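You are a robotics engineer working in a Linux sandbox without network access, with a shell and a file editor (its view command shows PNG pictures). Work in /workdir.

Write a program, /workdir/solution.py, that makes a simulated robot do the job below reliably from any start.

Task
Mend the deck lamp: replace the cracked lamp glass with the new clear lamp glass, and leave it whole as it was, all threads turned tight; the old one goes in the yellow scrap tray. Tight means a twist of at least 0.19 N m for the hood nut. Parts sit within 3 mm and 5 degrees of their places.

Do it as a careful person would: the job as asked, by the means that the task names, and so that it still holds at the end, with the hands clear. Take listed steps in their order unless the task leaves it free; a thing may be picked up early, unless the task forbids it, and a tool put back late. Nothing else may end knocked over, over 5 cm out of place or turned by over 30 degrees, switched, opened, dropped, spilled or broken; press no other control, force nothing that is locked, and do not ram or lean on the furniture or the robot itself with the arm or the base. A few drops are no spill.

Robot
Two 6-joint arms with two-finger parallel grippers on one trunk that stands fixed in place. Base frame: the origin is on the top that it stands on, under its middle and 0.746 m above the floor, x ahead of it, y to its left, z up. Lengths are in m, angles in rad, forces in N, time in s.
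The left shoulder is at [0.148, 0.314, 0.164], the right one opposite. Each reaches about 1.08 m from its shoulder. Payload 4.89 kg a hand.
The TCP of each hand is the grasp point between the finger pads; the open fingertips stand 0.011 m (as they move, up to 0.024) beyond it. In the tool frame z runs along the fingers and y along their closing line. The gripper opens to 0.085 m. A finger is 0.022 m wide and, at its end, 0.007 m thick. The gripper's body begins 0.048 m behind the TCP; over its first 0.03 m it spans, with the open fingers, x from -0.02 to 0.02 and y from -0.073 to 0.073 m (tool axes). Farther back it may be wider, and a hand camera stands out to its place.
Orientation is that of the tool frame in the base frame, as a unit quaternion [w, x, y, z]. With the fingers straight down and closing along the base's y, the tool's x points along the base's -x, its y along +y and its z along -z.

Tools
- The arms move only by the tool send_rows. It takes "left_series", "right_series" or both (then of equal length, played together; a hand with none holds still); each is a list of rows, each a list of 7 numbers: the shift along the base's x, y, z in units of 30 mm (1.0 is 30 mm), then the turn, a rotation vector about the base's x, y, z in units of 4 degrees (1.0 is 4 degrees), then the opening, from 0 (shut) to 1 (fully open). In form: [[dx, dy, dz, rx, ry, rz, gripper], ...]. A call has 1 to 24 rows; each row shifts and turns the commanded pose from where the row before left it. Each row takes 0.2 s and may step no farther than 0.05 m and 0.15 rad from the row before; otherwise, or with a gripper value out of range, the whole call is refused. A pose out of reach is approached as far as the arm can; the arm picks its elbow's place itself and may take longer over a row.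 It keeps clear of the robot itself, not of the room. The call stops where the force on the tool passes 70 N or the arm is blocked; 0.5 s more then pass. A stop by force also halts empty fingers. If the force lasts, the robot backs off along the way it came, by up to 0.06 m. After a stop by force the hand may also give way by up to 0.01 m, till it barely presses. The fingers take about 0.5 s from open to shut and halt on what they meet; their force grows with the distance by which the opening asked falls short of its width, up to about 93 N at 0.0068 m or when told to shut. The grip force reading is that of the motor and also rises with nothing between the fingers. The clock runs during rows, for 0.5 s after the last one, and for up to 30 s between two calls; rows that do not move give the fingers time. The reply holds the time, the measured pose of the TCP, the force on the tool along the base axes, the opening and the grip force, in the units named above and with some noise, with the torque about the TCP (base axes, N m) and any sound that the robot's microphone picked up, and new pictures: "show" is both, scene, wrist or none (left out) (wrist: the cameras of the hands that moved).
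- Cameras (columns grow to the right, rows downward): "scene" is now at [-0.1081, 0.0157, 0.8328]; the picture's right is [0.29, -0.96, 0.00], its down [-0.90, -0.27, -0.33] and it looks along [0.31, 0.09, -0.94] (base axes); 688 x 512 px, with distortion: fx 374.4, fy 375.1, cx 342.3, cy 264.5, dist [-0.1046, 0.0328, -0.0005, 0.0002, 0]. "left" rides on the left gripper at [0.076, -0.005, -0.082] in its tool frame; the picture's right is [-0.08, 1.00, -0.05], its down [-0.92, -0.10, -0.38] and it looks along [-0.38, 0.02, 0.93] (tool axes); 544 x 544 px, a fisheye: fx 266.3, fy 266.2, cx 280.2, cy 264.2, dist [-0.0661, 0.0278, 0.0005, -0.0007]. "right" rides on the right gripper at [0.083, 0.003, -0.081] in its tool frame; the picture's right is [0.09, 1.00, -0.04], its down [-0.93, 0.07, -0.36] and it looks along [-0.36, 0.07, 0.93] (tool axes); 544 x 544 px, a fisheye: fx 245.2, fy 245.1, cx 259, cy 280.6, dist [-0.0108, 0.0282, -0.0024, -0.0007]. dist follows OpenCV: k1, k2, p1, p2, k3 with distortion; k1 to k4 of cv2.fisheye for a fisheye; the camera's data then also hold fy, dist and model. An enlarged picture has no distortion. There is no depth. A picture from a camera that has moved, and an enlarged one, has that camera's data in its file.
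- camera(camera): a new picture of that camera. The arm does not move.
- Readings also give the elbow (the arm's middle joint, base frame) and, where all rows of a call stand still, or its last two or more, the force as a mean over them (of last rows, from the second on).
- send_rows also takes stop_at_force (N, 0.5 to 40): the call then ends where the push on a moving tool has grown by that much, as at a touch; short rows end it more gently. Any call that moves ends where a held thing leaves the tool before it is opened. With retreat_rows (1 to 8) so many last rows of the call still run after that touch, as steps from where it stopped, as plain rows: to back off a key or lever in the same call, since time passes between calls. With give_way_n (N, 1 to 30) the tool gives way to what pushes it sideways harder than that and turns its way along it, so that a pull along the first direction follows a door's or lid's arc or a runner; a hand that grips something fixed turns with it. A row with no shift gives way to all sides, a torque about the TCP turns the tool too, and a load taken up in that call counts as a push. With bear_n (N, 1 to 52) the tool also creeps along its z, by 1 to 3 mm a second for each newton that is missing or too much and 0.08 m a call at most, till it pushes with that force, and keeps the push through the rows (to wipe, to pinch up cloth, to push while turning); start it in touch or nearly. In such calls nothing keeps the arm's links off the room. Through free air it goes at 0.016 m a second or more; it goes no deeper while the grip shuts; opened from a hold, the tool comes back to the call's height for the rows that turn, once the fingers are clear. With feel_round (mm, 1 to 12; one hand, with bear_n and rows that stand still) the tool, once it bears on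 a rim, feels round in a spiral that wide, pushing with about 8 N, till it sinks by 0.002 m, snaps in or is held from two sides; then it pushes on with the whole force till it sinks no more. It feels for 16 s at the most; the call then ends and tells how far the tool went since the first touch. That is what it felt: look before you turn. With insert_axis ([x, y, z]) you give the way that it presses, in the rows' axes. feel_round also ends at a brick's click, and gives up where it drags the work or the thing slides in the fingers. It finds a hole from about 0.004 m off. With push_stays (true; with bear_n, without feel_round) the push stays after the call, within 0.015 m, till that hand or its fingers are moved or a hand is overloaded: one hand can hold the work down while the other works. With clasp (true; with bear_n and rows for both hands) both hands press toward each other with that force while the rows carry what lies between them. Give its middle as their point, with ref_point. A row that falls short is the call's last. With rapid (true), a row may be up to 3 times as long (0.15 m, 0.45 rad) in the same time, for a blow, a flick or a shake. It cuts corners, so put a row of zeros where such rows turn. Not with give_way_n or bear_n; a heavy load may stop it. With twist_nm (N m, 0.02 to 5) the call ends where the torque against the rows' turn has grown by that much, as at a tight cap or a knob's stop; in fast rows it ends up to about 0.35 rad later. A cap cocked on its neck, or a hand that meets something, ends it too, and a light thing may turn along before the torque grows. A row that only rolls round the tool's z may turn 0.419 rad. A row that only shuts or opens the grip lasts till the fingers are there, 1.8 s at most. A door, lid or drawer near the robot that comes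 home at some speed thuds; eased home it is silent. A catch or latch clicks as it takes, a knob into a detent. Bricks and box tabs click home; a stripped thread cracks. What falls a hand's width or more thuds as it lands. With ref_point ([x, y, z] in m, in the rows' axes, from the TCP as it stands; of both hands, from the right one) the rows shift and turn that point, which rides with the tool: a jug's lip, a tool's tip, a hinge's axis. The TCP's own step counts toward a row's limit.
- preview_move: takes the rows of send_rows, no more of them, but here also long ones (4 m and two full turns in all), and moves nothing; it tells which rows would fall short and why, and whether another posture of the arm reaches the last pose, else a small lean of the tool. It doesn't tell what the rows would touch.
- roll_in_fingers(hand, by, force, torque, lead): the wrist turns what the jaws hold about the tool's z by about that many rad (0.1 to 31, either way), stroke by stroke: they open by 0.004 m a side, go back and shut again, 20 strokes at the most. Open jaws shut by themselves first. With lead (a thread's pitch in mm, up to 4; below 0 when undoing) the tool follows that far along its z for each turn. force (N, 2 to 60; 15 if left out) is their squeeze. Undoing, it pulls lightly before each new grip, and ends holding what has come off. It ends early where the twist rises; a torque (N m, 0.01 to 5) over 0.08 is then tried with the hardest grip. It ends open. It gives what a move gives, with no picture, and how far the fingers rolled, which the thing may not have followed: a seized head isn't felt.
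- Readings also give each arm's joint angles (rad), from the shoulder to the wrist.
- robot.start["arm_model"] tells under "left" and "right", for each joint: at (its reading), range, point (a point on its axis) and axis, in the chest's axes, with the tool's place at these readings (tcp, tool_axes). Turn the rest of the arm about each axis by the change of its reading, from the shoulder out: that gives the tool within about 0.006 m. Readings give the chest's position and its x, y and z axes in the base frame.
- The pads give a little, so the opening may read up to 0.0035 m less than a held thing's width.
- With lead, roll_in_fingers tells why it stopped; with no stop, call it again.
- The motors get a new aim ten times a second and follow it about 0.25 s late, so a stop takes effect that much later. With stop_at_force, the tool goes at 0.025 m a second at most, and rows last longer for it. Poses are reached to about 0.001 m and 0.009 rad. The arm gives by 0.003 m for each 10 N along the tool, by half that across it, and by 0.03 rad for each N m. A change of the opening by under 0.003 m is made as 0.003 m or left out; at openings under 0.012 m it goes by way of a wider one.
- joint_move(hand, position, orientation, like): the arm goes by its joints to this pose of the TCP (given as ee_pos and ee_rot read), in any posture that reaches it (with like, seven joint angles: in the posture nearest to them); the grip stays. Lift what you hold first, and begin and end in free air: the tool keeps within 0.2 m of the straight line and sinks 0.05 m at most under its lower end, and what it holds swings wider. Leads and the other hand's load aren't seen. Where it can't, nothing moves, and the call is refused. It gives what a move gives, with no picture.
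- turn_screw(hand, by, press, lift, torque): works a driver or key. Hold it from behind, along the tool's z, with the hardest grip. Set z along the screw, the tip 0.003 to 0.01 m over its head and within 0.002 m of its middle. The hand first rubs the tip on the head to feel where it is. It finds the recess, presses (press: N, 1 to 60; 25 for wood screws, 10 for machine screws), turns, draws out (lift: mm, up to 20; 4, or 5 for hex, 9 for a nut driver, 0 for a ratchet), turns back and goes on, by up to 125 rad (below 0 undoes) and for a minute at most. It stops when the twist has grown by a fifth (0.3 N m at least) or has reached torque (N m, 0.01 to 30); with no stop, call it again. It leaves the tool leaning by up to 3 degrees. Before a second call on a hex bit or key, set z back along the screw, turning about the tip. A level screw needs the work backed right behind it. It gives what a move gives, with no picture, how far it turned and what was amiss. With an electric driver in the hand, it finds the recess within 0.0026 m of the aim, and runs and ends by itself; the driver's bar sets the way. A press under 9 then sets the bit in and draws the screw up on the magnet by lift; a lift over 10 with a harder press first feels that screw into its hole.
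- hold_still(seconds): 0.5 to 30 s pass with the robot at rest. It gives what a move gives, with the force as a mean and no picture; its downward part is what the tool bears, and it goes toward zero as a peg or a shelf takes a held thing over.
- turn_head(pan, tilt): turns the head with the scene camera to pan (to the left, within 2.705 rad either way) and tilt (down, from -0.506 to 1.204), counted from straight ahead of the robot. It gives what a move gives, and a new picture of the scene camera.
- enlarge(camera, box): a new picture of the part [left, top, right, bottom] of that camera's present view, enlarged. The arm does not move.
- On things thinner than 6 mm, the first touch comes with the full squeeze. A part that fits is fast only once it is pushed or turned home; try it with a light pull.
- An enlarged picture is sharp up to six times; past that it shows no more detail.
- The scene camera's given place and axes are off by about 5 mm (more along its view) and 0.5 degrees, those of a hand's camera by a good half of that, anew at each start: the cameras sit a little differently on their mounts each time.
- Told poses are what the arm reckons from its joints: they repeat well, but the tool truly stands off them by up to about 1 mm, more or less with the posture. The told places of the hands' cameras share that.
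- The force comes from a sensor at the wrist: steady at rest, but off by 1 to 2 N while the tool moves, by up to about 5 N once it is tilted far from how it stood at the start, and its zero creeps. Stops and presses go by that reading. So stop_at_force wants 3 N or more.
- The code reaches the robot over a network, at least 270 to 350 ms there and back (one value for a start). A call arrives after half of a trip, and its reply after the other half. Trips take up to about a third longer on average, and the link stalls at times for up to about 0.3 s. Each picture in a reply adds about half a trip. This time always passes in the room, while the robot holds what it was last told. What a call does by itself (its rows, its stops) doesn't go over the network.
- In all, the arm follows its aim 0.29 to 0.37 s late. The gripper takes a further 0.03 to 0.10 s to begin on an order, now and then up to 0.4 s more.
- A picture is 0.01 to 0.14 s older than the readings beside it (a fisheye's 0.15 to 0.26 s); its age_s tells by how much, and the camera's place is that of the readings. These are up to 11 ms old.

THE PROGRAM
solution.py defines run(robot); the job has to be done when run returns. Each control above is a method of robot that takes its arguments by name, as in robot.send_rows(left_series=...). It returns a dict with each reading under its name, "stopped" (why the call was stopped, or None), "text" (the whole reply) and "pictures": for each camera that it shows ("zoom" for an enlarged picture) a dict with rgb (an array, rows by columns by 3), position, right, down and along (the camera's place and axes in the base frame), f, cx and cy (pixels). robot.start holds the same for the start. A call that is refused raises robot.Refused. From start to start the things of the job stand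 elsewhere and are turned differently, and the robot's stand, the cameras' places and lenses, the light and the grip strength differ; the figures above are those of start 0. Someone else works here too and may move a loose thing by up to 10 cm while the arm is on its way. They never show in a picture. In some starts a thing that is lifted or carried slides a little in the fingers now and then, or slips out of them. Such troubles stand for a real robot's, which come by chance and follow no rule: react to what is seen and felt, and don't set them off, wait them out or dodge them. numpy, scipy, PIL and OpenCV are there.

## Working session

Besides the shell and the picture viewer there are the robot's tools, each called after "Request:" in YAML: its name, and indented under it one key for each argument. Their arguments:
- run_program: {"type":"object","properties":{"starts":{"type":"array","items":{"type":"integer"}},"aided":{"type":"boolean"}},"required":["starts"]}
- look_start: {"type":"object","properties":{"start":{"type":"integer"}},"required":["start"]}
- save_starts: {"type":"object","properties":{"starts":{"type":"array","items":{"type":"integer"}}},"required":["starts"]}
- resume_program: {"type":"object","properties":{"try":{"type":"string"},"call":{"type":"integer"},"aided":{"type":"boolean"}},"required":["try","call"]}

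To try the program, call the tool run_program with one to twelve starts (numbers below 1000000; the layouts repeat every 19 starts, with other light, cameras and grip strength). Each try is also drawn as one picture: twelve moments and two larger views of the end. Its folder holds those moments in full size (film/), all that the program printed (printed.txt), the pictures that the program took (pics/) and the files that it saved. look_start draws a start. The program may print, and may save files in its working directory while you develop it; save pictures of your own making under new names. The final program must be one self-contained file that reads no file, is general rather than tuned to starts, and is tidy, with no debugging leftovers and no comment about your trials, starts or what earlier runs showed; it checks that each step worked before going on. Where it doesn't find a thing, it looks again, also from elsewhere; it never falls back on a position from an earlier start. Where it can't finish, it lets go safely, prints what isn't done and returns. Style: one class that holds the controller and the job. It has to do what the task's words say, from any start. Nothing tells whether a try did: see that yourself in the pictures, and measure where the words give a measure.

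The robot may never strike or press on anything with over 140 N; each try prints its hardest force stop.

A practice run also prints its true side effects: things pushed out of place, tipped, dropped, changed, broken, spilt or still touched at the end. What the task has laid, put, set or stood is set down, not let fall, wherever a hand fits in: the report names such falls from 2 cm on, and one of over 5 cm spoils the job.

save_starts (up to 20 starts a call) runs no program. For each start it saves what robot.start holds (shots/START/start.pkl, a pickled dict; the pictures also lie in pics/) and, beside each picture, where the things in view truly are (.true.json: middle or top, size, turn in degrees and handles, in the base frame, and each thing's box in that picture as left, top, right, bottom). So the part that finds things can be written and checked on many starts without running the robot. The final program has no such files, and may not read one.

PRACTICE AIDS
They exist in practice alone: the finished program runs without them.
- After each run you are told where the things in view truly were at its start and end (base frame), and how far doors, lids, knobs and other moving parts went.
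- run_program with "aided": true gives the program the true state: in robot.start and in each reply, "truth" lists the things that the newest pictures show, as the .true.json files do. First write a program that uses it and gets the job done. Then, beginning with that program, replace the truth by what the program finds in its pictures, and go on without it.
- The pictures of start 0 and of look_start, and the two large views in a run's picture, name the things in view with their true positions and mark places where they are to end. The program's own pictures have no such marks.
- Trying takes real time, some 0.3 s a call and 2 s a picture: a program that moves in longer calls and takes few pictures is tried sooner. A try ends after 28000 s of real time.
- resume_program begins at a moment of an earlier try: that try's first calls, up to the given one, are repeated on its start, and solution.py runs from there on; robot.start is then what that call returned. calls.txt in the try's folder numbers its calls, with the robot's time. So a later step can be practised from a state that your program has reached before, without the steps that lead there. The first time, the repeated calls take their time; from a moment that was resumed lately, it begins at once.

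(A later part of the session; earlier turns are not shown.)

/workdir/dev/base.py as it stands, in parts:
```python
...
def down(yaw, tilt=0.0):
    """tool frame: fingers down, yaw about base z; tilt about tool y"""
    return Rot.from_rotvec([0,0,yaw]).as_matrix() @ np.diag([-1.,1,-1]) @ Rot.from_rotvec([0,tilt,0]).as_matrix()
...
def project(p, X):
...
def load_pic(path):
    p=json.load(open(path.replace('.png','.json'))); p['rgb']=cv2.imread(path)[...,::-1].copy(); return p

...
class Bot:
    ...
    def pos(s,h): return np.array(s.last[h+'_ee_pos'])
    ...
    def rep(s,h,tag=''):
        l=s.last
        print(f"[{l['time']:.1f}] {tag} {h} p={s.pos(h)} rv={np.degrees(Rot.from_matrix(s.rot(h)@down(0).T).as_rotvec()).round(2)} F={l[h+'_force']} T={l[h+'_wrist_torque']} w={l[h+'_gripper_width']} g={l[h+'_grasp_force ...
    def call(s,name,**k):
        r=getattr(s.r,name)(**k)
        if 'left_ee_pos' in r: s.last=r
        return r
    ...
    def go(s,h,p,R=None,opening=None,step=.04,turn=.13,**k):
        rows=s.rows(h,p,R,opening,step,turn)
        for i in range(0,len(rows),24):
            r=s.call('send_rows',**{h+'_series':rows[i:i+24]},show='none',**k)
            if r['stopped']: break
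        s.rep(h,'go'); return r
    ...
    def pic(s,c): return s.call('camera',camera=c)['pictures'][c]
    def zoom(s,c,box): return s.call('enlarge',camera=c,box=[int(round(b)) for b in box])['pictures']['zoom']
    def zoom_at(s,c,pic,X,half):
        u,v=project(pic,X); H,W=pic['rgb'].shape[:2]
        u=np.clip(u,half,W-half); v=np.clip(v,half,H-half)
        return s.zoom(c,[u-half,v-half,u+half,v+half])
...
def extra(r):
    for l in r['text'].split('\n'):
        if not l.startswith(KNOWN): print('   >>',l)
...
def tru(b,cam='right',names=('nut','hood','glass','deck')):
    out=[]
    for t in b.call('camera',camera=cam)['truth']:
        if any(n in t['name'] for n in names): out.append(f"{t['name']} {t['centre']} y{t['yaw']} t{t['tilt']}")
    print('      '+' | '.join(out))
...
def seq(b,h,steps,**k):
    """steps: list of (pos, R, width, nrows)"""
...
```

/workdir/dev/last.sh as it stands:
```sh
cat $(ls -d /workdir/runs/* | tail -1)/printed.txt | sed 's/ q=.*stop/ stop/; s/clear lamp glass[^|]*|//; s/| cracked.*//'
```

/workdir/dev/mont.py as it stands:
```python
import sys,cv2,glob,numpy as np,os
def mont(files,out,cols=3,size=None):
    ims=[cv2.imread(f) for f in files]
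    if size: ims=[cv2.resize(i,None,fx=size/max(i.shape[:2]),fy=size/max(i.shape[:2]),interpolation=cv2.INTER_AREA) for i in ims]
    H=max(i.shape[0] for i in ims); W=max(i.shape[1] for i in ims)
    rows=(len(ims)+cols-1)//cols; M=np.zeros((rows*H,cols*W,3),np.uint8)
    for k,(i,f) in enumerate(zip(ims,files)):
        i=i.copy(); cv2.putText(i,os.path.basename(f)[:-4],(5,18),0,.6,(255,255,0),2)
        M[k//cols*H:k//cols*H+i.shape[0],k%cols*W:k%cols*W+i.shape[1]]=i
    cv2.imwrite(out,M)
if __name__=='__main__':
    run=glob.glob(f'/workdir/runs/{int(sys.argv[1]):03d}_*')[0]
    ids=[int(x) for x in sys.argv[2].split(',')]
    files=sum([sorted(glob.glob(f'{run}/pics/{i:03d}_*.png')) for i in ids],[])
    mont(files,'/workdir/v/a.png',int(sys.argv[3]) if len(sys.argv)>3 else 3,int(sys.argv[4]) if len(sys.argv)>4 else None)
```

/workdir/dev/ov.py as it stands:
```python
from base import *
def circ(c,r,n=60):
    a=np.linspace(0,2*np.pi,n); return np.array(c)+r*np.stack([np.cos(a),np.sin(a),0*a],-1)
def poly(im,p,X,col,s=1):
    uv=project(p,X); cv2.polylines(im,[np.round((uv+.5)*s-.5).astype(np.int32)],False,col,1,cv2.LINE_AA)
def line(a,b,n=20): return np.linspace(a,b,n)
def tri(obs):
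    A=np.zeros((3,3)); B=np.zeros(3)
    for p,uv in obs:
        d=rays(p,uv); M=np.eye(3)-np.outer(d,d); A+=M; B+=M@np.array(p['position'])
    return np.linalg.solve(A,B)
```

View /workdir/v/a.png

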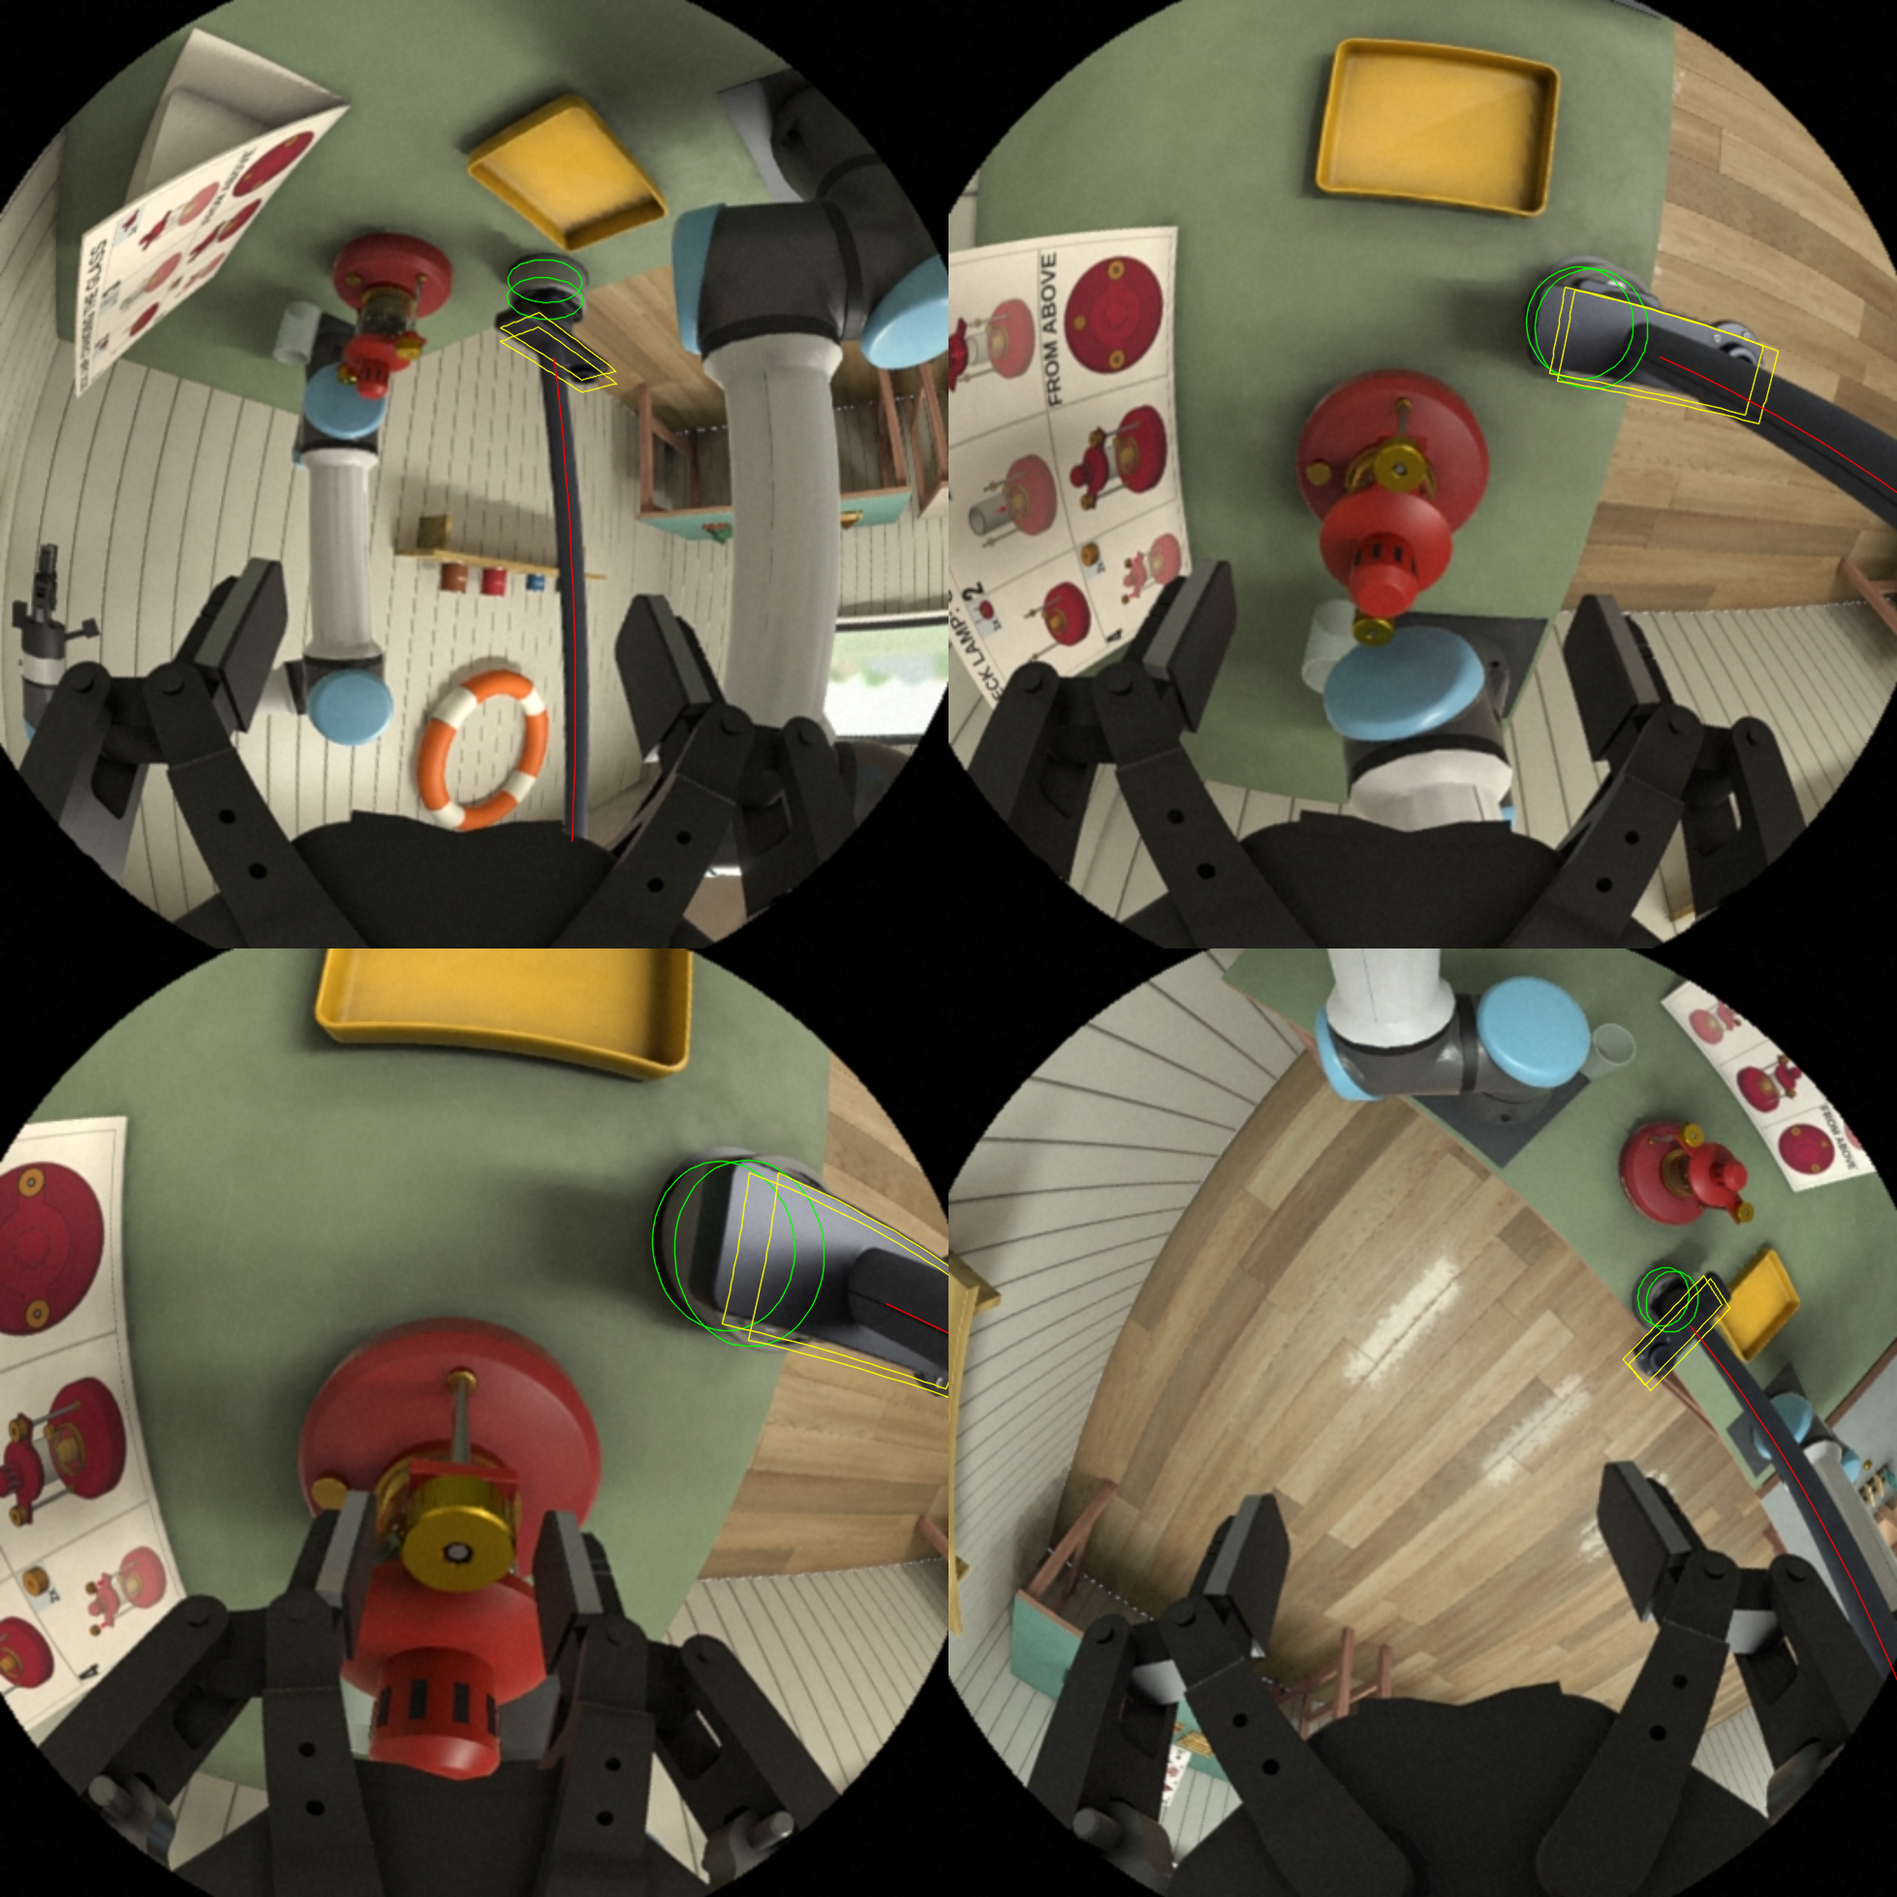

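```bash
cd /workdir/dev; cat > e6.py <<'EOF'
def run(robot):
    b=Bot(robot); rad=np.radians
    b.go('left',[.513,.281,.45]); b.go('right',[.45,-.2,.45])
    b.call('turn_head',pan=0,tilt=.3)
    for yaw,w in ((90,0),(0,0),(0,.035),(0,.085)):
        seq(b,'right',[([.35,0,.62],down(rad(yaw)),w,20)])
        p=b.pic('scene'); z=b.zoom_at('scene',p,b.pos('right')+[0,0,.1],130)
        print(b.pos('right'),b.last['right_ee_rot'],b.last['right_joint angles'])
    b.call('turn_head',pan=1.5,tilt=.5)
    b.call('turn_head',pan=2.3,tilt=.6)
    pickle.dump(robot.start['arm_model'],open('am.pkl','wb'))
EOF
cat base.py e6.py > ../solution.py
```

```text
(no output)
```

Request:
run_program:
  starts: [4]

```text
start 4: the program ran to its end; ended at 36 s after 17 calls; force stops 0; side effects: none; picture: runs/009_start4/film.png
truly, at the start (base frame, m): clear lamp glass middle [0.187, 0.347, 0.041], turned -91.0 degrees; lamp hood middle [0.145, 0.147, 0.159], turned -91.0 degrees; hood nut middle [0.146, 0.209, 0.148], turned -91.0 degrees; hood nut middle [0.145, 0.085, 0.148], turned -91.0 degrees; cracked lamp glass middle [0.145, 0.147, 0.091], turned -91.0 degrees; yellow scrap tray top [0.142, -0.143, 0.003], turned -91.0 degrees; leaflet middle [0.444, 0.144, 0.122], turned -91.0 degrees
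truly, at the end (base frame, m): clear lamp glass middle [0.187, 0.347, 0.041], turned -91.0 degrees; lamp hood middle [0.145, 0.147, 0.159], turned -91.0 degrees; hood nut middle [0.146, 0.209, 0.148], turned -91.0 degrees; hood nut middle [0.145, 0.085, 0.148], turned -91.0 degrees; cracked lamp glass middle [0.145, 0.147, 0.091], turned -91.0 degrees; yellow scrap tray top [0.142, -0.143, 0.003], turned -91.0 degrees; leaflet middle [0.444, 0.144, 0.122], turned -91.0 degrees
[1.6] go left p=[0.5127 0.2814 0.45  ] rv=[ 0.   -0.11  0.  ] F=[0.2, -0.2, -0.4] T=[0.05, 0.02, -0.01] w=0.0852 g=0.1 q=[0.01, -0.058, 0.0, 1.361, 1.306, 1.571, 0.009] stop=None
[4.4] go right p=[ 0.4496 -0.1997  0.4496] rv=[ 0.11  0.   -0.11] F=[0.3, 0.7, 0.4] T=[-0.09, 0.04, 0.0] w=0.0852 g=0.1 q=[0.209, -0.12, 0.0, 1.417, 1.299, 1.569, 0.211] stop=None
[11.6] seq right p=[0.3492 0.0002 0.619 ] rv=[ 0.13  0.13 90.16] F=[0.9, 0.1, -0.8] T=[0.0, 0.11, 0.01] w=0.0 g=46.7 q=[0.702, 0.318, 0.0, 0.405, 0.721, 1.569, -0.873] stop=None
[0.3492 0.0002 0.619 ] [0.001, 0.708, -0.706, -0.001] [0.702, 0.318, 0.0, 0.405, 0.721, 1.569, -0.873]
[17.7] seq right p=[0.35   0.0001 0.6214] rv=[-0.11 -0.11  0.11] F=[0.4, -0.2, -0.2] T=[0.04, 0.06, 0.0] w=0.0 g=46.1 q=[0.702, 0.326, 0.0, 0.384, 0.712, 1.573, 0.7] stop=None
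[0.35   0.0001 0.6214] [0.001, -0.001, 1.0, -0.001] [0.702, 0.326, 0.0, 0.384, 0.712, 1.573, 0.7]
[24.0] seq right p=[ 0.35   -0.0001  0.6193] rv=[-0.11 -0.11 -0.34] F=[0.5, 0.1, 0.2] T=[0.0, 0.06, 0.01] w=0.0348 g=0.1 q=[0.702, 0.319, 0.0, 0.405, 0.723, 1.573, 0.707] stop=None
[ 0.35   -0.0001  0.6193] [0.001, 0.003, 1.0, -0.001] [0.702, 0.319, 0.0, 0.405, 0.723, 1.573, 0.707]
[30.2] seq right p=[ 0.35   -0.      0.6193] rv=[-0.11  0.34  0.23] F=[0.8, 0.2, 0.0] T=[-0.03, 0.1, -0.01] w=0.0852 g=0.0 q=[0.7, 0.323, 0.0, 0.396, 0.716, 1.569, 0.696] stop=None
[ 0.35   -0.      0.6193] [-0.003, -0.002, 1.0, -0.001] [0.7, 0.323, 0.0, 0.396, 0.716, 1.569, 0.696]
```

```bash
cd /workdir/dev; ls ../runs/009_start4/pics/*.png; cat > t.py <<'EOF'
from ov import *
import glob
fs=sorted(glob.glob('../runs/009_start4/pics/*zoom.png'))
P0=[[0.3492,0.0002,0.619],[0.35,0.0001,0.6214],[0.35,0,0.6193],[0.35,0,0.6193]]
out=[]
for f,t in zip(fs,P0):
    p=load_pic(f)
    ys=np.arange(-.13,.13,.0004); zs=np.arange(.26,-.04,-.0004)
    Y,Z=np.meshgrid(-ys,zs); X=np.stack([0*Y+t[0],Y+t[1],Z+t[2]],-1)
    uv=project(p,X).astype(np.float32)
    im=cv2.remap(p['rgb'][...,::-1].copy(),uv[...,0],uv[...,1],cv2.INTER_LINEAR)
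    im=(255*(im/255.)**.6).astype(np.uint8)
    for y in np.arange(-.12,.13,.02):
        u=int(round((y+.13)/.0004)); cv2.line(im,(u,0),(u,750),(0,255,255) if abs(y)<1e-6 else (0,160,0),1); cv2.putText(im,str(int(round(y*1000))),(u+2,12),0,.4,(0,0,255))
    for z in np.arange(-.02,.26,.02):
        v=int(round((.26-z)/.0004)); cv2.line(im,(0,v),(650,v),(0,255,255) if abs(z)<1e-6 else (0,160,0),1); cv2.putText(im,str(int(round(z*1000))),(2,v-2),0,.4,(0,0,255))
    out.append(im)
cv2.imwrite('../v/a.png',np.vstack([np.hstack(out[:2]),np.hstack(out[2:])]))
EOF
python3 t.py
```

```text
../runs/009_start4/pics/000_left.png
../runs/009_start4/pics/000_right.png
../runs/009_start4/pics/000_scene.png
../runs/009_start4/pics/003_scene.png
../runs/009_start4/pics/006_scene.png
../runs/009_start4/pics/007_zoom.png
../runs/009_start4/pics/010_scene.png
../runs/009_start4/pics/011_zoom.png
../runs/009_start4/pics/014_scene.png
../runs/009_start4/pics/015_zoom.png
../runs/009_start4/pics/018_scene.png
../runs/009_start4/pics/019_zoom.png
../runs/009_start4/pics/020_scene.png
../runs/009_start4/pics/021_scene.png
```

View /workdir/v/a.png

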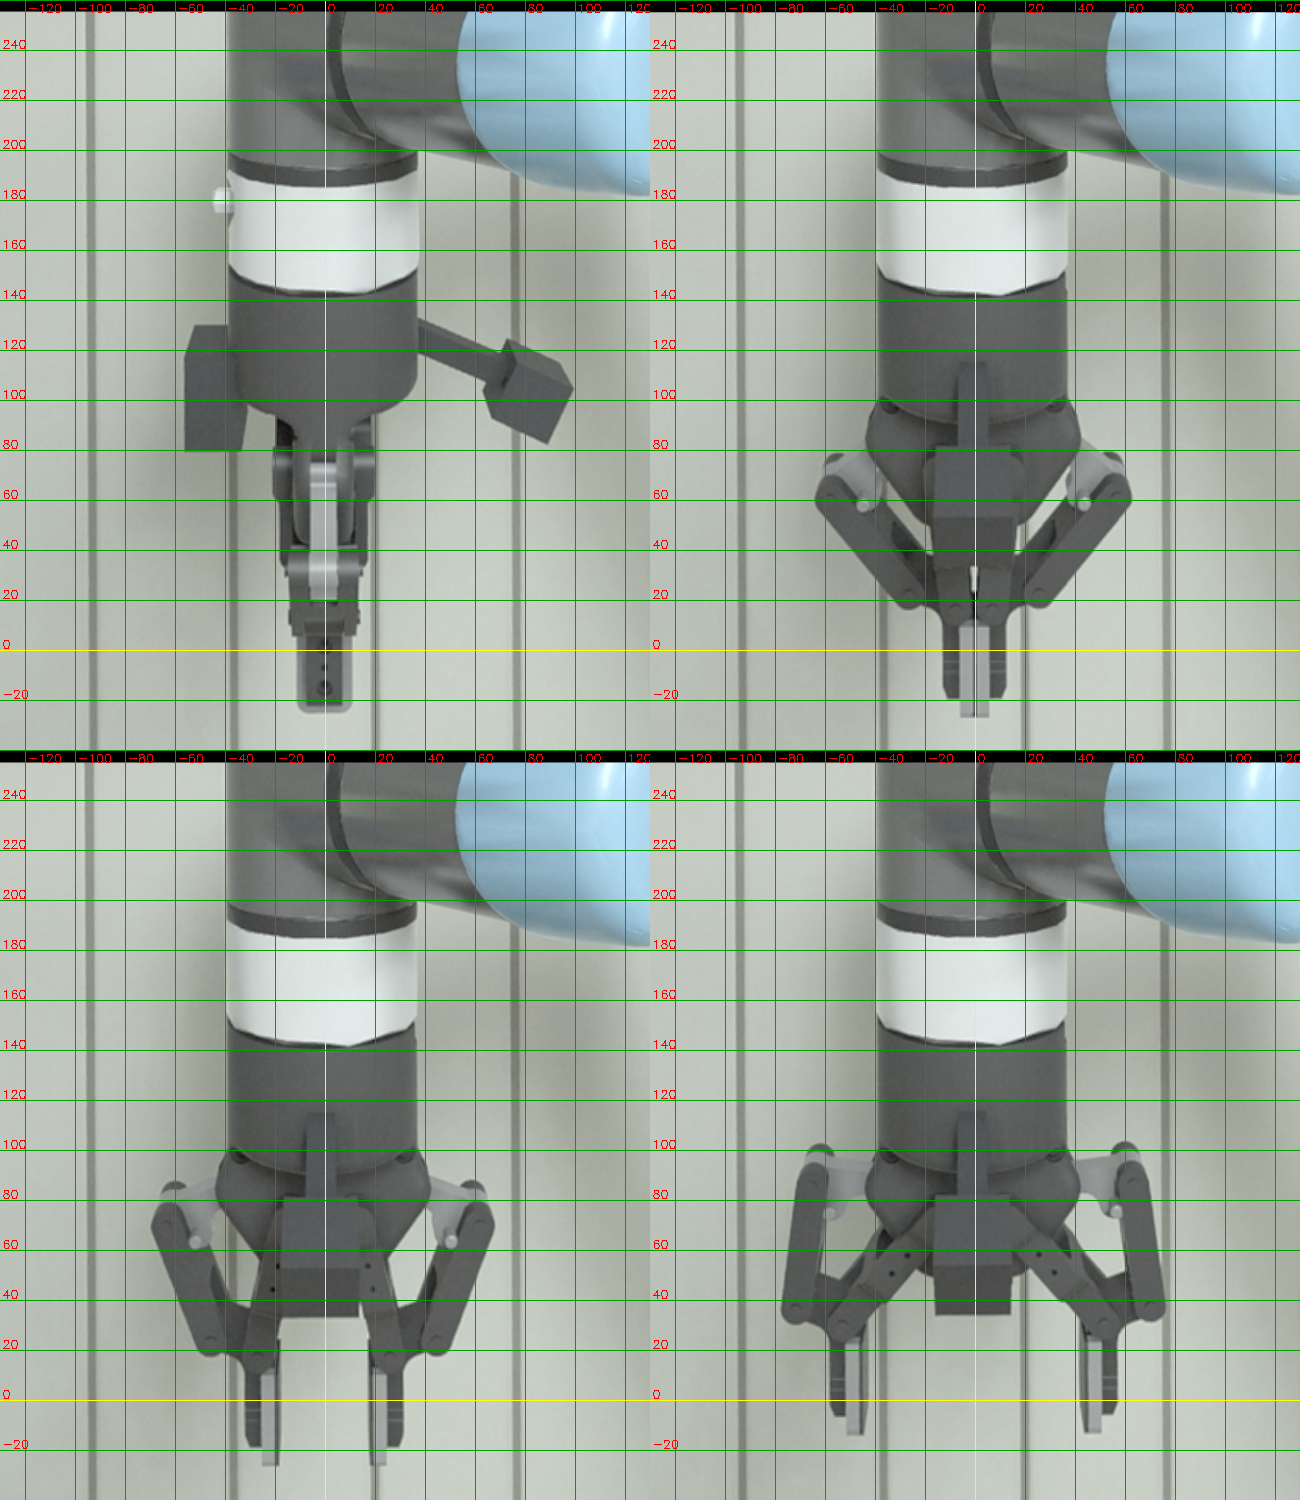

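```bash
cd /workdir/dev; cat > e7.py <<'EOF'
def run(robot):
    b=Bot(robot); h='right'; b.open[h]=.036/.085
    def send(rows,tag,**k):
        R=[[0,0,dz/.03,0,0,a/4,w/.085] for dz,a,w in rows]
        r=b.call('send_rows',right_series=R,show='none',**k); extra(r); b.rep(h,tag); return r
    try: send([(.0001,-20,.036)],'shiftroll')
    except Exception as e: print('refused',e); send([(0,-20,.036)],'roll')
    send([(.002,0,.036),(0,-20,.036),(0,-20,.036)],'pre')   # yaw 30
    send([(0,0,0),(-.006,0,0)]+[(0,5,0)]*6+[(.006,0,0),(0,0,.036)],'loosen')
    send([(0,-20,.036)]*3+[(0,-10,.036)],'back') # yaw -10
    tru(b)
    for i in range(30):
        send([(0,0,.024)]+[(0,20,.024)]*9+[(.00053,0,.024)],f'stroke {i}')
        if i>14:
            send([(.001,0,.024),(0,0,.024),(0,0,.024)],'pull'); tru(b)
            p=b.pic('right'); b.zoom_at('right',p,b.pos(h)-[0,0,.018],45)
            if b.last['right_force'][2]>-1.0 and i>22: break
            send([(-.001,0,.024),(0,0,.036)]+[(0,-20,.036)]*9,'back')
        else:
            send([(0,0,.036)]+[(0,-20,.036)]*9,'back')
            if i%4==0: tru(b)
EOF
cat base.py e7.py > ../solution.py
```

```text
(no output)
```

Request:
resume_program:
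  try: "005_start4"
  call: 15
  aided: true

```text
start 4: the program ran to its end; ended at 231 s after 92 calls; force stops 0; side effects: dl nut1 is still touched; picture: runs/010_start4/film.png
truly, at the start (base frame, m): clear lamp glass middle [0.187, 0.347, 0.041], turned -91.0 degrees; lamp hood middle [0.145, 0.147, 0.159], turned -91.0 degrees; hood nut middle [0.146, 0.209, 0.148], turned -91.0 degrees; hood nut middle [0.145, 0.085, 0.148], turned -91.0 degrees; cracked lamp glass middle [0.145, 0.147, 0.091], turned -91.0 degrees; yellow scrap tray top [0.142, -0.143, 0.003], turned -91.0 degrees; leaflet middle [0.444, 0.144, 0.122], turned -91.0 degrees
truly, at the end (base frame, m): clear lamp glass middle [0.187, 0.347, 0.041], turned -91.0 degrees; lamp hood middle [0.145, 0.148, 0.159], turned -89.0 degrees; hood nut middle [0.144, 0.21, 0.148], turned -89.0 degrees; hood nut middle [0.145, 0.085, 0.156], turned -71.0 degrees; cracked lamp glass middle [0.145, 0.147, 0.091], turned -89.0 degrees; yellow scrap tray top [0.142, -0.143, 0.003], turned -91.0 degrees; deck lamp middle [0.145, 0.148, 0.076], turned -89.0 degrees; scrap tray middle [0.142, -0.143, 0.014], turned -91.0 degrees; leaflet middle [0.444, 0.144, 0.122], turned -91.0 degrees
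53 0.1799] rv=[ -0.11   0.   -10.21] F=[-0.1, 0.3, 0.7] T=[-0.03, -0.02, 0.0] w=0.0357 g=0.0 q=[1.14, 0.094, 0.0, 1.913, 2.004, 1.573, 1.319] stop=None
[207.9] stroke 21 right p=[0.1454 0.0853 0.1804] rv=[  0.17   0.51 169.79] F=[0.3, 0.2, 0.3] T=[-0.02, 0.03, -0.01] w=0.0273 g=18.5 q=[1.14, 0.094, 0.0, 1.909, 1.998, 1.571, -1.824] stop=None
[209.5] pull right p=[0.1454 0.0852 0.1813] rv=[  0.17   0.51 169.67] F=[0.7, 0.0, 0.3] T=[0.01, 0.09, -0.01] w=0.0273 g=17.8 q=[1.14, 0.093, 0.0, 1.908, 1.995, 1.571, -1.822] stop=None
      clear lamp glass [0.187, 0.347, 0.041] y-91.0 t0 | lamp hood [0.145, 0.148, 0.159] y-89.0 t0 | hood nut [0.144, 0.21, 0.148] y-89.0 t0 | hood nut [0.145, 0.085, 0.156] y-68.0 t0 | cracked lamp glass [0.145, 0.147, 0.091] y-89.0 t0 | deck lamp [0.145, 0.148, 0.076] y-89.0 t0
[214.4] back right p=[0.1453 0.0853 0.1802] rv=[  0.11  -0.11 -10.44] F=[0.9, 0.6, 0.9] T=[-0.07, 0.11, -0.01] w=0.0363 g=0.1 q=[1.14, 0.091, 0.0, 1.915, 2.007, 1.573, 1.323] stop=None
[217.8] stroke 22 right p=[0.1451 0.0853 0.1808] rv=[  0.17   0.34 169.56] F=[0.7, 0.1, 0.2] T=[0.01, 0.06, -0.01] w=0.0273 g=18.6 q=[1.138, 0.093, 0.0, 1.909, 1.997, 1.571, -1.822] stop=None
[219.5] pull right p=[0.145  0.0851 0.1817] rv=[  0.17   0.34 169.56] F=[0.6, 0.3, 0.3] T=[-0.02, 0.07, -0.01] w=0.0273 g=18.3 q=[1.138, 0.093, 0.0, 1.908, 1.995, 1.569, -1.82] stop=None
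      clear lamp glass [0.187, 0.347, 0.041] y-91.0 t0 | lamp hood [0.145, 0.148, 0.159] y-89.0 t0 | hood nut [0.144, 0.21, 0.148] y-89.0 t0 | hood nut [0.145, 0.085, 0.156] y111.0 t0 | cracked lamp glass [0.145, 0.147, 0.091] y-89.0 t0 | deck lamp [0.145, 0.148, 0.076] y-89.0 t0
[224.5] back right p=[0.1451 0.0851 0.1809] rv=[  0.11  -0.11 -10.21] F=[0.9, -0.1, 0.7] T=[0.03, 0.12, 0.0] w=0.0363 g=0.2 q=[1.14, 0.091, 0.0, 1.913, 2.005, 1.573, 1.319] stop=None
[227.9] stroke 23 right p=[0.1451 0.0854 0.1816] rv=[  0.34   0.51 169.56] F=[1.0, 0.1, 0.6] T=[-0.01, 0.12, -0.01] w=0.0267 g=17.9 q=[1.138, 0.093, 0.0, 1.908, 1.993, 1.569, -1.822] stop=None
[229.5] pull right p=[0.145  0.0855 0.1824] rv=[  0.34   0.51 169.56] F=[1.0, 0.1, 1.1] T=[-0.01, 0.13, -0.01] w=0.0267 g=18.1 q=[1.138, 0.093, 0.0, 1.906, 1.991, 1.569, -1.82] stop=None
      clear lamp glass [0.187, 0.347, 0.041] y-91.0 t0 | lamp hood [0.145, 0.148, 0.159] y-89.0 t0 | hood nut [0.144, 0.21, 0.148] y-89.0 t0 | hood nut [0.145, 0.085, 0.156] y-71.0 t0 | cracked lamp glass [0.145, 0.147, 0.091] y-89.0 t0 | deck lamp [0.145, 0.148, 0.076] y-89.0 t0
```

```bash
sh /workdir/dev/last.sh | grep -v ' back '
```

```text
[33.5] shiftroll right p=[0.1446 0.0852 0.1673] rv=[ 0.12 -0.12 69.64] F=[0.1, -0.3, 0.1] T=[0.04, 0.02, 0.01] w=0.0363 g=0.0 stop=None
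[35.1] pre right p=[0.1446 0.0849 0.1693] rv=[ 0.12 -0.23 29.66] F=[0.1, -0.2, -0.1] T=[0.04, 0.0, 0.01] w=0.0363 g=0.0 stop=None
[38.6] loosen right p=[0.1453 0.085  0.1698] rv=[ 0.12  0.   59.75] F=[0.5, 0.4, -0.2] T=[-0.05, 0.06, -0.01] w=0.036 g=0.1 stop=None
       lamp hood [0.145, 0.148, 0.159] y-90.0 t0 | hood nut [0.144, 0.21, 0.148] y-90.0 t0 | hood nut [0.145, 0.085, 0.148] y-61.0 t0 
[44.3] stroke 0 right p=[0.1449 0.0853 0.1703] rv=[  0.     0.17 169.9 ] F=[0.2, -0.3, 0.5] T=[0.0, 0.02, 0.02] w=0.0276 g=21.8 stop=None
       lamp hood [0.145, 0.148, 0.159] y-90.0 t0 | hood nut [0.144, 0.21, 0.148] y-90.0 t0 | hood nut [0.145, 0.085, 0.149] y119.0 t0 
[51.3] stroke 1 right p=[0.1455 0.0851 0.171 ] rv=[  0.    -0.17 169.56] F=[0.0, 0.6, 0.2] T=[-0.04, -0.05, 0.01] w=0.0276 g=25.2 stop=None
[57.9] stroke 2 right p=[0.1446 0.0849 0.171 ] rv=[  0.     0.17 169.67] F=[0.1, 0.0, -0.2] T=[-0.02, 0.03, 0.0] w=0.0276 g=19.4 stop=None
[64.5] stroke 3 right p=[0.1449 0.0847 0.1714] rv=[  0.17  -0.17 169.56] F=[0.8, 0.4, 0.1] T=[-0.02, 0.05, 0.0] w=0.0276 g=25.1 stop=None
[71.1] stroke 4 right p=[0.1448 0.085  0.1724] rv=[  0.17   0.34 169.67] F=[-0.2, -0.5, 0.4] T=[0.05, -0.05, 0.0] w=0.0276 g=19.6 stop=None
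       lamp hood [0.145, 0.147, 0.159] y-90.0 t0 | hood nut [0.144, 0.21, 0.148] y-90.0 t0 | hood nut [0.145, 0.085, 0.151] y119.0 t0 
[78.8] stroke 5 right p=[0.145  0.0849 0.1727] rv=[  0.17   0.   169.67] F=[0.2, -0.3, -0.1] T=[0.04, 0.03, 0.02] w=0.0276 g=18.9 stop=None
[85.5] stroke 6 right p=[0.1446 0.085  0.173 ] rv=[  0.     0.51 169.9 ] F=[0.3, -0.2, 0.4] T=[-0.02, 0.07, 0.0] w=0.0276 g=25.4 stop=None
[92.0] stroke 7 right p=[0.1449 0.0853 0.1738] rv=[  0.17   0.34 169.56] F=[0.2, 0.1, 0.1] T=[0.01, 0.03, 0.0] w=0.0276 g=19.6 stop=None
[98.6] stroke 8 right p=[0.1449 0.0854 0.1741] rv=[  0.17   0.17 169.67] F=[0.7, 0.1, 0.3] T=[-0.02, 0.08, 0.0] w=0.0276 g=19.0 stop=None
       lamp hood [0.144, 0.148, 0.159] y-90.0 t0 | hood nut [0.144, 0.21, 0.148] y-90.0 t0 | hood nut [0.145, 0.085, 0.153] y118.0 t0 
[106.6] stroke 9 right p=[0.1452 0.0847 0.1745] rv=[  0.17   0.51 169.9 ] F=[0.7, 0.4, -0.1] T=[-0.03, 0.07, -0.01] w=0.0276 g=19.4 stop=None
[113.2] stroke 10 right p=[0.1455 0.0847 0.1747] rv=[  0.17   0.51 169.67] F=[0.7, -0.5, 1.0] T=[0.08, 0.1, -0.01] w=0.0276 g=19.4 stop=None
[120.6] stroke 11 right p=[0.1453 0.0848 0.1758] rv=[ -0.17   0.34 169.9 ] F=[0.4, 0.3, 0.2] T=[-0.03, 0.04, 0.0] w=0.0276 g=19.4 stop=None
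[127.8] stroke 12 right p=[0.1454 0.0848 0.1761] rv=[ -0.17   0.34 169.9 ] F=[0.4, 0.7, 0.0] T=[-0.07, 0.03, 0.01] w=0.0276 g=18.4 stop=None
       lamp hood [0.145, 0.147, 0.159] y-89.0 t0 | hood nut [0.144, 0.21, 0.148] y-89.0 t0 | hood nut [0.145, 0.085, 0.154] y117.0 t0 
[134.9] stroke 13 right p=[0.1451 0.0849 0.1764] rv=[ -0.17   0.34 169.79] F=[0.7, 0.0, 0.6] T=[0.02, 0.08, 0.0] w=0.0276 g=20.1 stop=None
[141.6] stroke 14 right p=[0.1452 0.0849 0.1765] rv=[ -0.17   0.34 169.79] F=[0.8, 0.2, 0.1] T=[0.0, 0.07, 0.0] w=0.0276 g=19.2 stop=None
[148.1] stroke 15 right p=[0.1453 0.0849 0.1772] rv=[ -0.17   0.34 169.79] F=[0.7, -0.3, 0.6] T=[0.08, 0.07, 0.0] w=0.0276 g=19.2 stop=None
[149.8] pull right p=[0.1453 0.0847 0.1779] rv=[ -0.17   0.34 169.67] F=[0.5, -0.4, -0.2] T=[0.07, 0.07, -0.01] w=0.0276 g=19.7 stop=None
       lamp hood [0.145, 0.148, 0.159] y-89.0 t0 | hood nut [0.144, 0.21, 0.148] y-89.0 t0 | hood nut [0.145, 0.085, 0.155] y-64.0 t0 
[158.1] stroke 16 right p=[0.1454 0.0848 0.1777] rv=[  0.     0.34 169.79] F=[0.8, 0.7, 0.9] T=[-0.09, 0.1, -0.01] w=0.0276 g=19.0 stop=None
[159.7] pull right p=[0.1453 0.0852 0.1787] rv=[  0.     0.34 169.67] F=[0.9, 0.1, -0.1] T=[-0.02, 0.1, -0.01] w=0.0276 g=18.8 stop=None
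       lamp hood [0.145, 0.148, 0.159] y-89.0 t0 | hood nut [0.144, 0.21, 0.148] y-89.0 t0 | hood nut [0.145, 0.085, 0.155] y116.0 t0 
[168.2] stroke 17 right p=[0.1451 0.0853 0.1785] rv=[  0.     0.51 169.56] F=[0.2, 0.2, 0.7] T=[-0.04, -0.03, -0.01] w=0.0276 g=18.4 stop=None
[169.8] pull right p=[0.1451 0.0854 0.1792] rv=[  0.17   0.51 169.44] F=[0.2, 0.2, -0.2] T=[-0.02, 0.02, -0.01] w=0.0276 g=18.3 stop=None
       lamp hood [0.145, 0.148, 0.159] y-89.0 t0 | hood nut [0.144, 0.21, 0.148] y-89.0 t0 | hood nut [0.145, 0.085, 0.155] y-65.0 t0 
[178.2] stroke 18 right p=[0.1452 0.0855 0.1792] rv=[  0.17   0.51 169.56] F=[0.6, -0.1, 0.8] T=[0.01, 0.03, -0.01] w=0.0276 g=18.8 stop=None
[179.8] pull right p=[0.1453 0.0852 0.1798] rv=[  0.17   0.51 169.44] F=[0.7, -0.2, -0.3] T=[0.04, 0.06, -0.01] w=0.0276 g=18.3 stop=None
       lamp hood [0.145, 0.148, 0.159] y-89.0 t0 | hood nut [0.144, 0.21, 0.148] y-89.0 t0 | hood nut [0.145, 0.085, 0.155] y115.0 t0 
[188.1] stroke 19 right p=[0.1451 0.0854 0.1793] rv=[  0.17   0.51 169.56] F=[0.6, -0.4, -0.1] T=[0.06, 0.08, 0.0] w=0.0276 g=18.3 stop=None
[189.6] pull right p=[0.1454 0.0855 0.1802] rv=[  0.17   0.51 169.56] F=[0.5, -0.3, 0.1] T=[0.04, 0.06, -0.01] w=0.0276 g=19.0 stop=None
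       lamp hood [0.145, 0.148, 0.159] y-89.0 t0 | hood nut [0.144, 0.21, 0.148] y-89.0 t0 | hood nut [0.145, 0.085, 0.156] y-66.0 t0 
[197.9] stroke 20 right p=[0.1453 0.0853 0.18  ] rv=[  0.     0.17 169.79] F=[0.2, 0.2, 0.4] T=[-0.02, 0.02, -0.02] w=0.0273 g=18.6 stop=None
[199.5] pull right p=[0.1453 0.0852 0.1811] rv=[  0.     0.17 169.67] F=[0.0, -0.5, 0.1] T=[0.08, -0.01, -0.01] w=0.0273 g=18.6 stop=None
       lamp hood [0.145, 0.148, 0.159] y-89.0 t0 | hood nut [0.144, 0.21, 0.148] y-89.0 t0 | hood nut [0.145, 0.085, 0.156] y113.0 t0 
[207.9] stroke 21 right p=[0.1454 0.0853 0.1804] rv=[  0.17   0.51 169.79] F=[0.3, 0.2, 0.3] T=[-0.02, 0.03, -0.01] w=0.0273 g=18.5 stop=None
[209.5] pull right p=[0.1454 0.0852 0.1813] rv=[  0.17   0.51 169.67] F=[0.7, 0.0, 0.3] T=[0.01, 0.09, -0.01] w=0.0273 g=17.8 stop=None
       lamp hood [0.145, 0.148, 0.159] y-89.0 t0 | hood nut [0.144, 0.21, 0.148] y-89.0 t0 | hood nut [0.145, 0.085, 0.156] y-68.0 t0 
[217.8] stroke 22 right p=[0.1451 0.0853 0.1808] rv=[  0.17   0.34 169.56] F=[0.7, 0.1, 0.2] T=[0.01, 0.06, -0.01] w=0.0273 g=18.6 stop=None
[219.5] pull right p=[0.145  0.0851 0.1817] rv=[  0.17   0.34 169.56] F=[0.6, 0.3, 0.3] T=[-0.02, 0.07, -0.01] w=0.0273 g=18.3 stop=None
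       lamp hood [0.145, 0.148, 0.159] y-89.0 t0 | hood nut [0.144, 0.21, 0.148] y-89.0 t0 | hood nut [0.145, 0.085, 0.156] y111.0 t0 
[227.9] stroke 23 right p=[0.1451 0.0854 0.1816] rv=[  0.34   0.51 169.56] F=[1.0, 0.1, 0.6] T=[-0.01, 0.12, -0.01] w=0.0267 g=17.9 stop=None
[229.5] pull right p=[0.145  0.0855 0.1824] rv=[  0.34   0.51 169.56] F=[1.0, 0.1, 1.1] T=[-0.01, 0.13, -0.01] w=0.0267 g=18.1 stop=None
       lamp hood [0.145, 0.148, 0.159] y-89.0 t0 | hood nut [0.144, 0.21, 0.148] y-89.0 t0 | hood nut [0.145, 0.085, 0.156] y-71.0 t0 
```

```bash
cd /workdir/dev; cat > t.py <<'EOF'
from ov import *
ids=[0,1,2,3,4,5,6,7,8,10,11,12,13,14,15,16,17,18]
out=[]
xs=np.arange(.9,-.3,-.004); ys=np.arange(1.2,-.9,-.004)
X,Y=np.meshgrid(xs,ys,indexing='ij')
for i in ids:
    s=pickle.load(open(f'../shots/{i}/start.pkl','rb')); p=s['pictures']['scene']
    uv=project(p,np.stack([X,Y,0*X],-1)).astype(np.float32)
    im=cv2.remap(p['rgb'][...,::-1].copy(),uv[...,0],uv[...,1],cv2.INTER_LINEAR)
    for y in (.8,.9,1.0): u=int((1.2-y)/.004); cv2.line(im,(u,0),(u,300),(0,0,255),1)
    for x in (.5,.6,.7,-.1): v=int((.9-x)/.004); cv2.line(im,(0,v),(525,v),(0,0,255),1)
    cv2.putText(im,str(i),(5,20),0,.7,(0,255,255),2); out.append(im)
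out+=[out[0]*0]*2
cv2.imwrite('../v/a.png',np.vstack([np.hstack(out[k:k+4]) for k in range(0,20,4)]))
EOF
python3 t.py; cd ..; cp v/a.png v/b.png; python3 dev/mont.py 9 20,21 2
```

```text
(no output)
```

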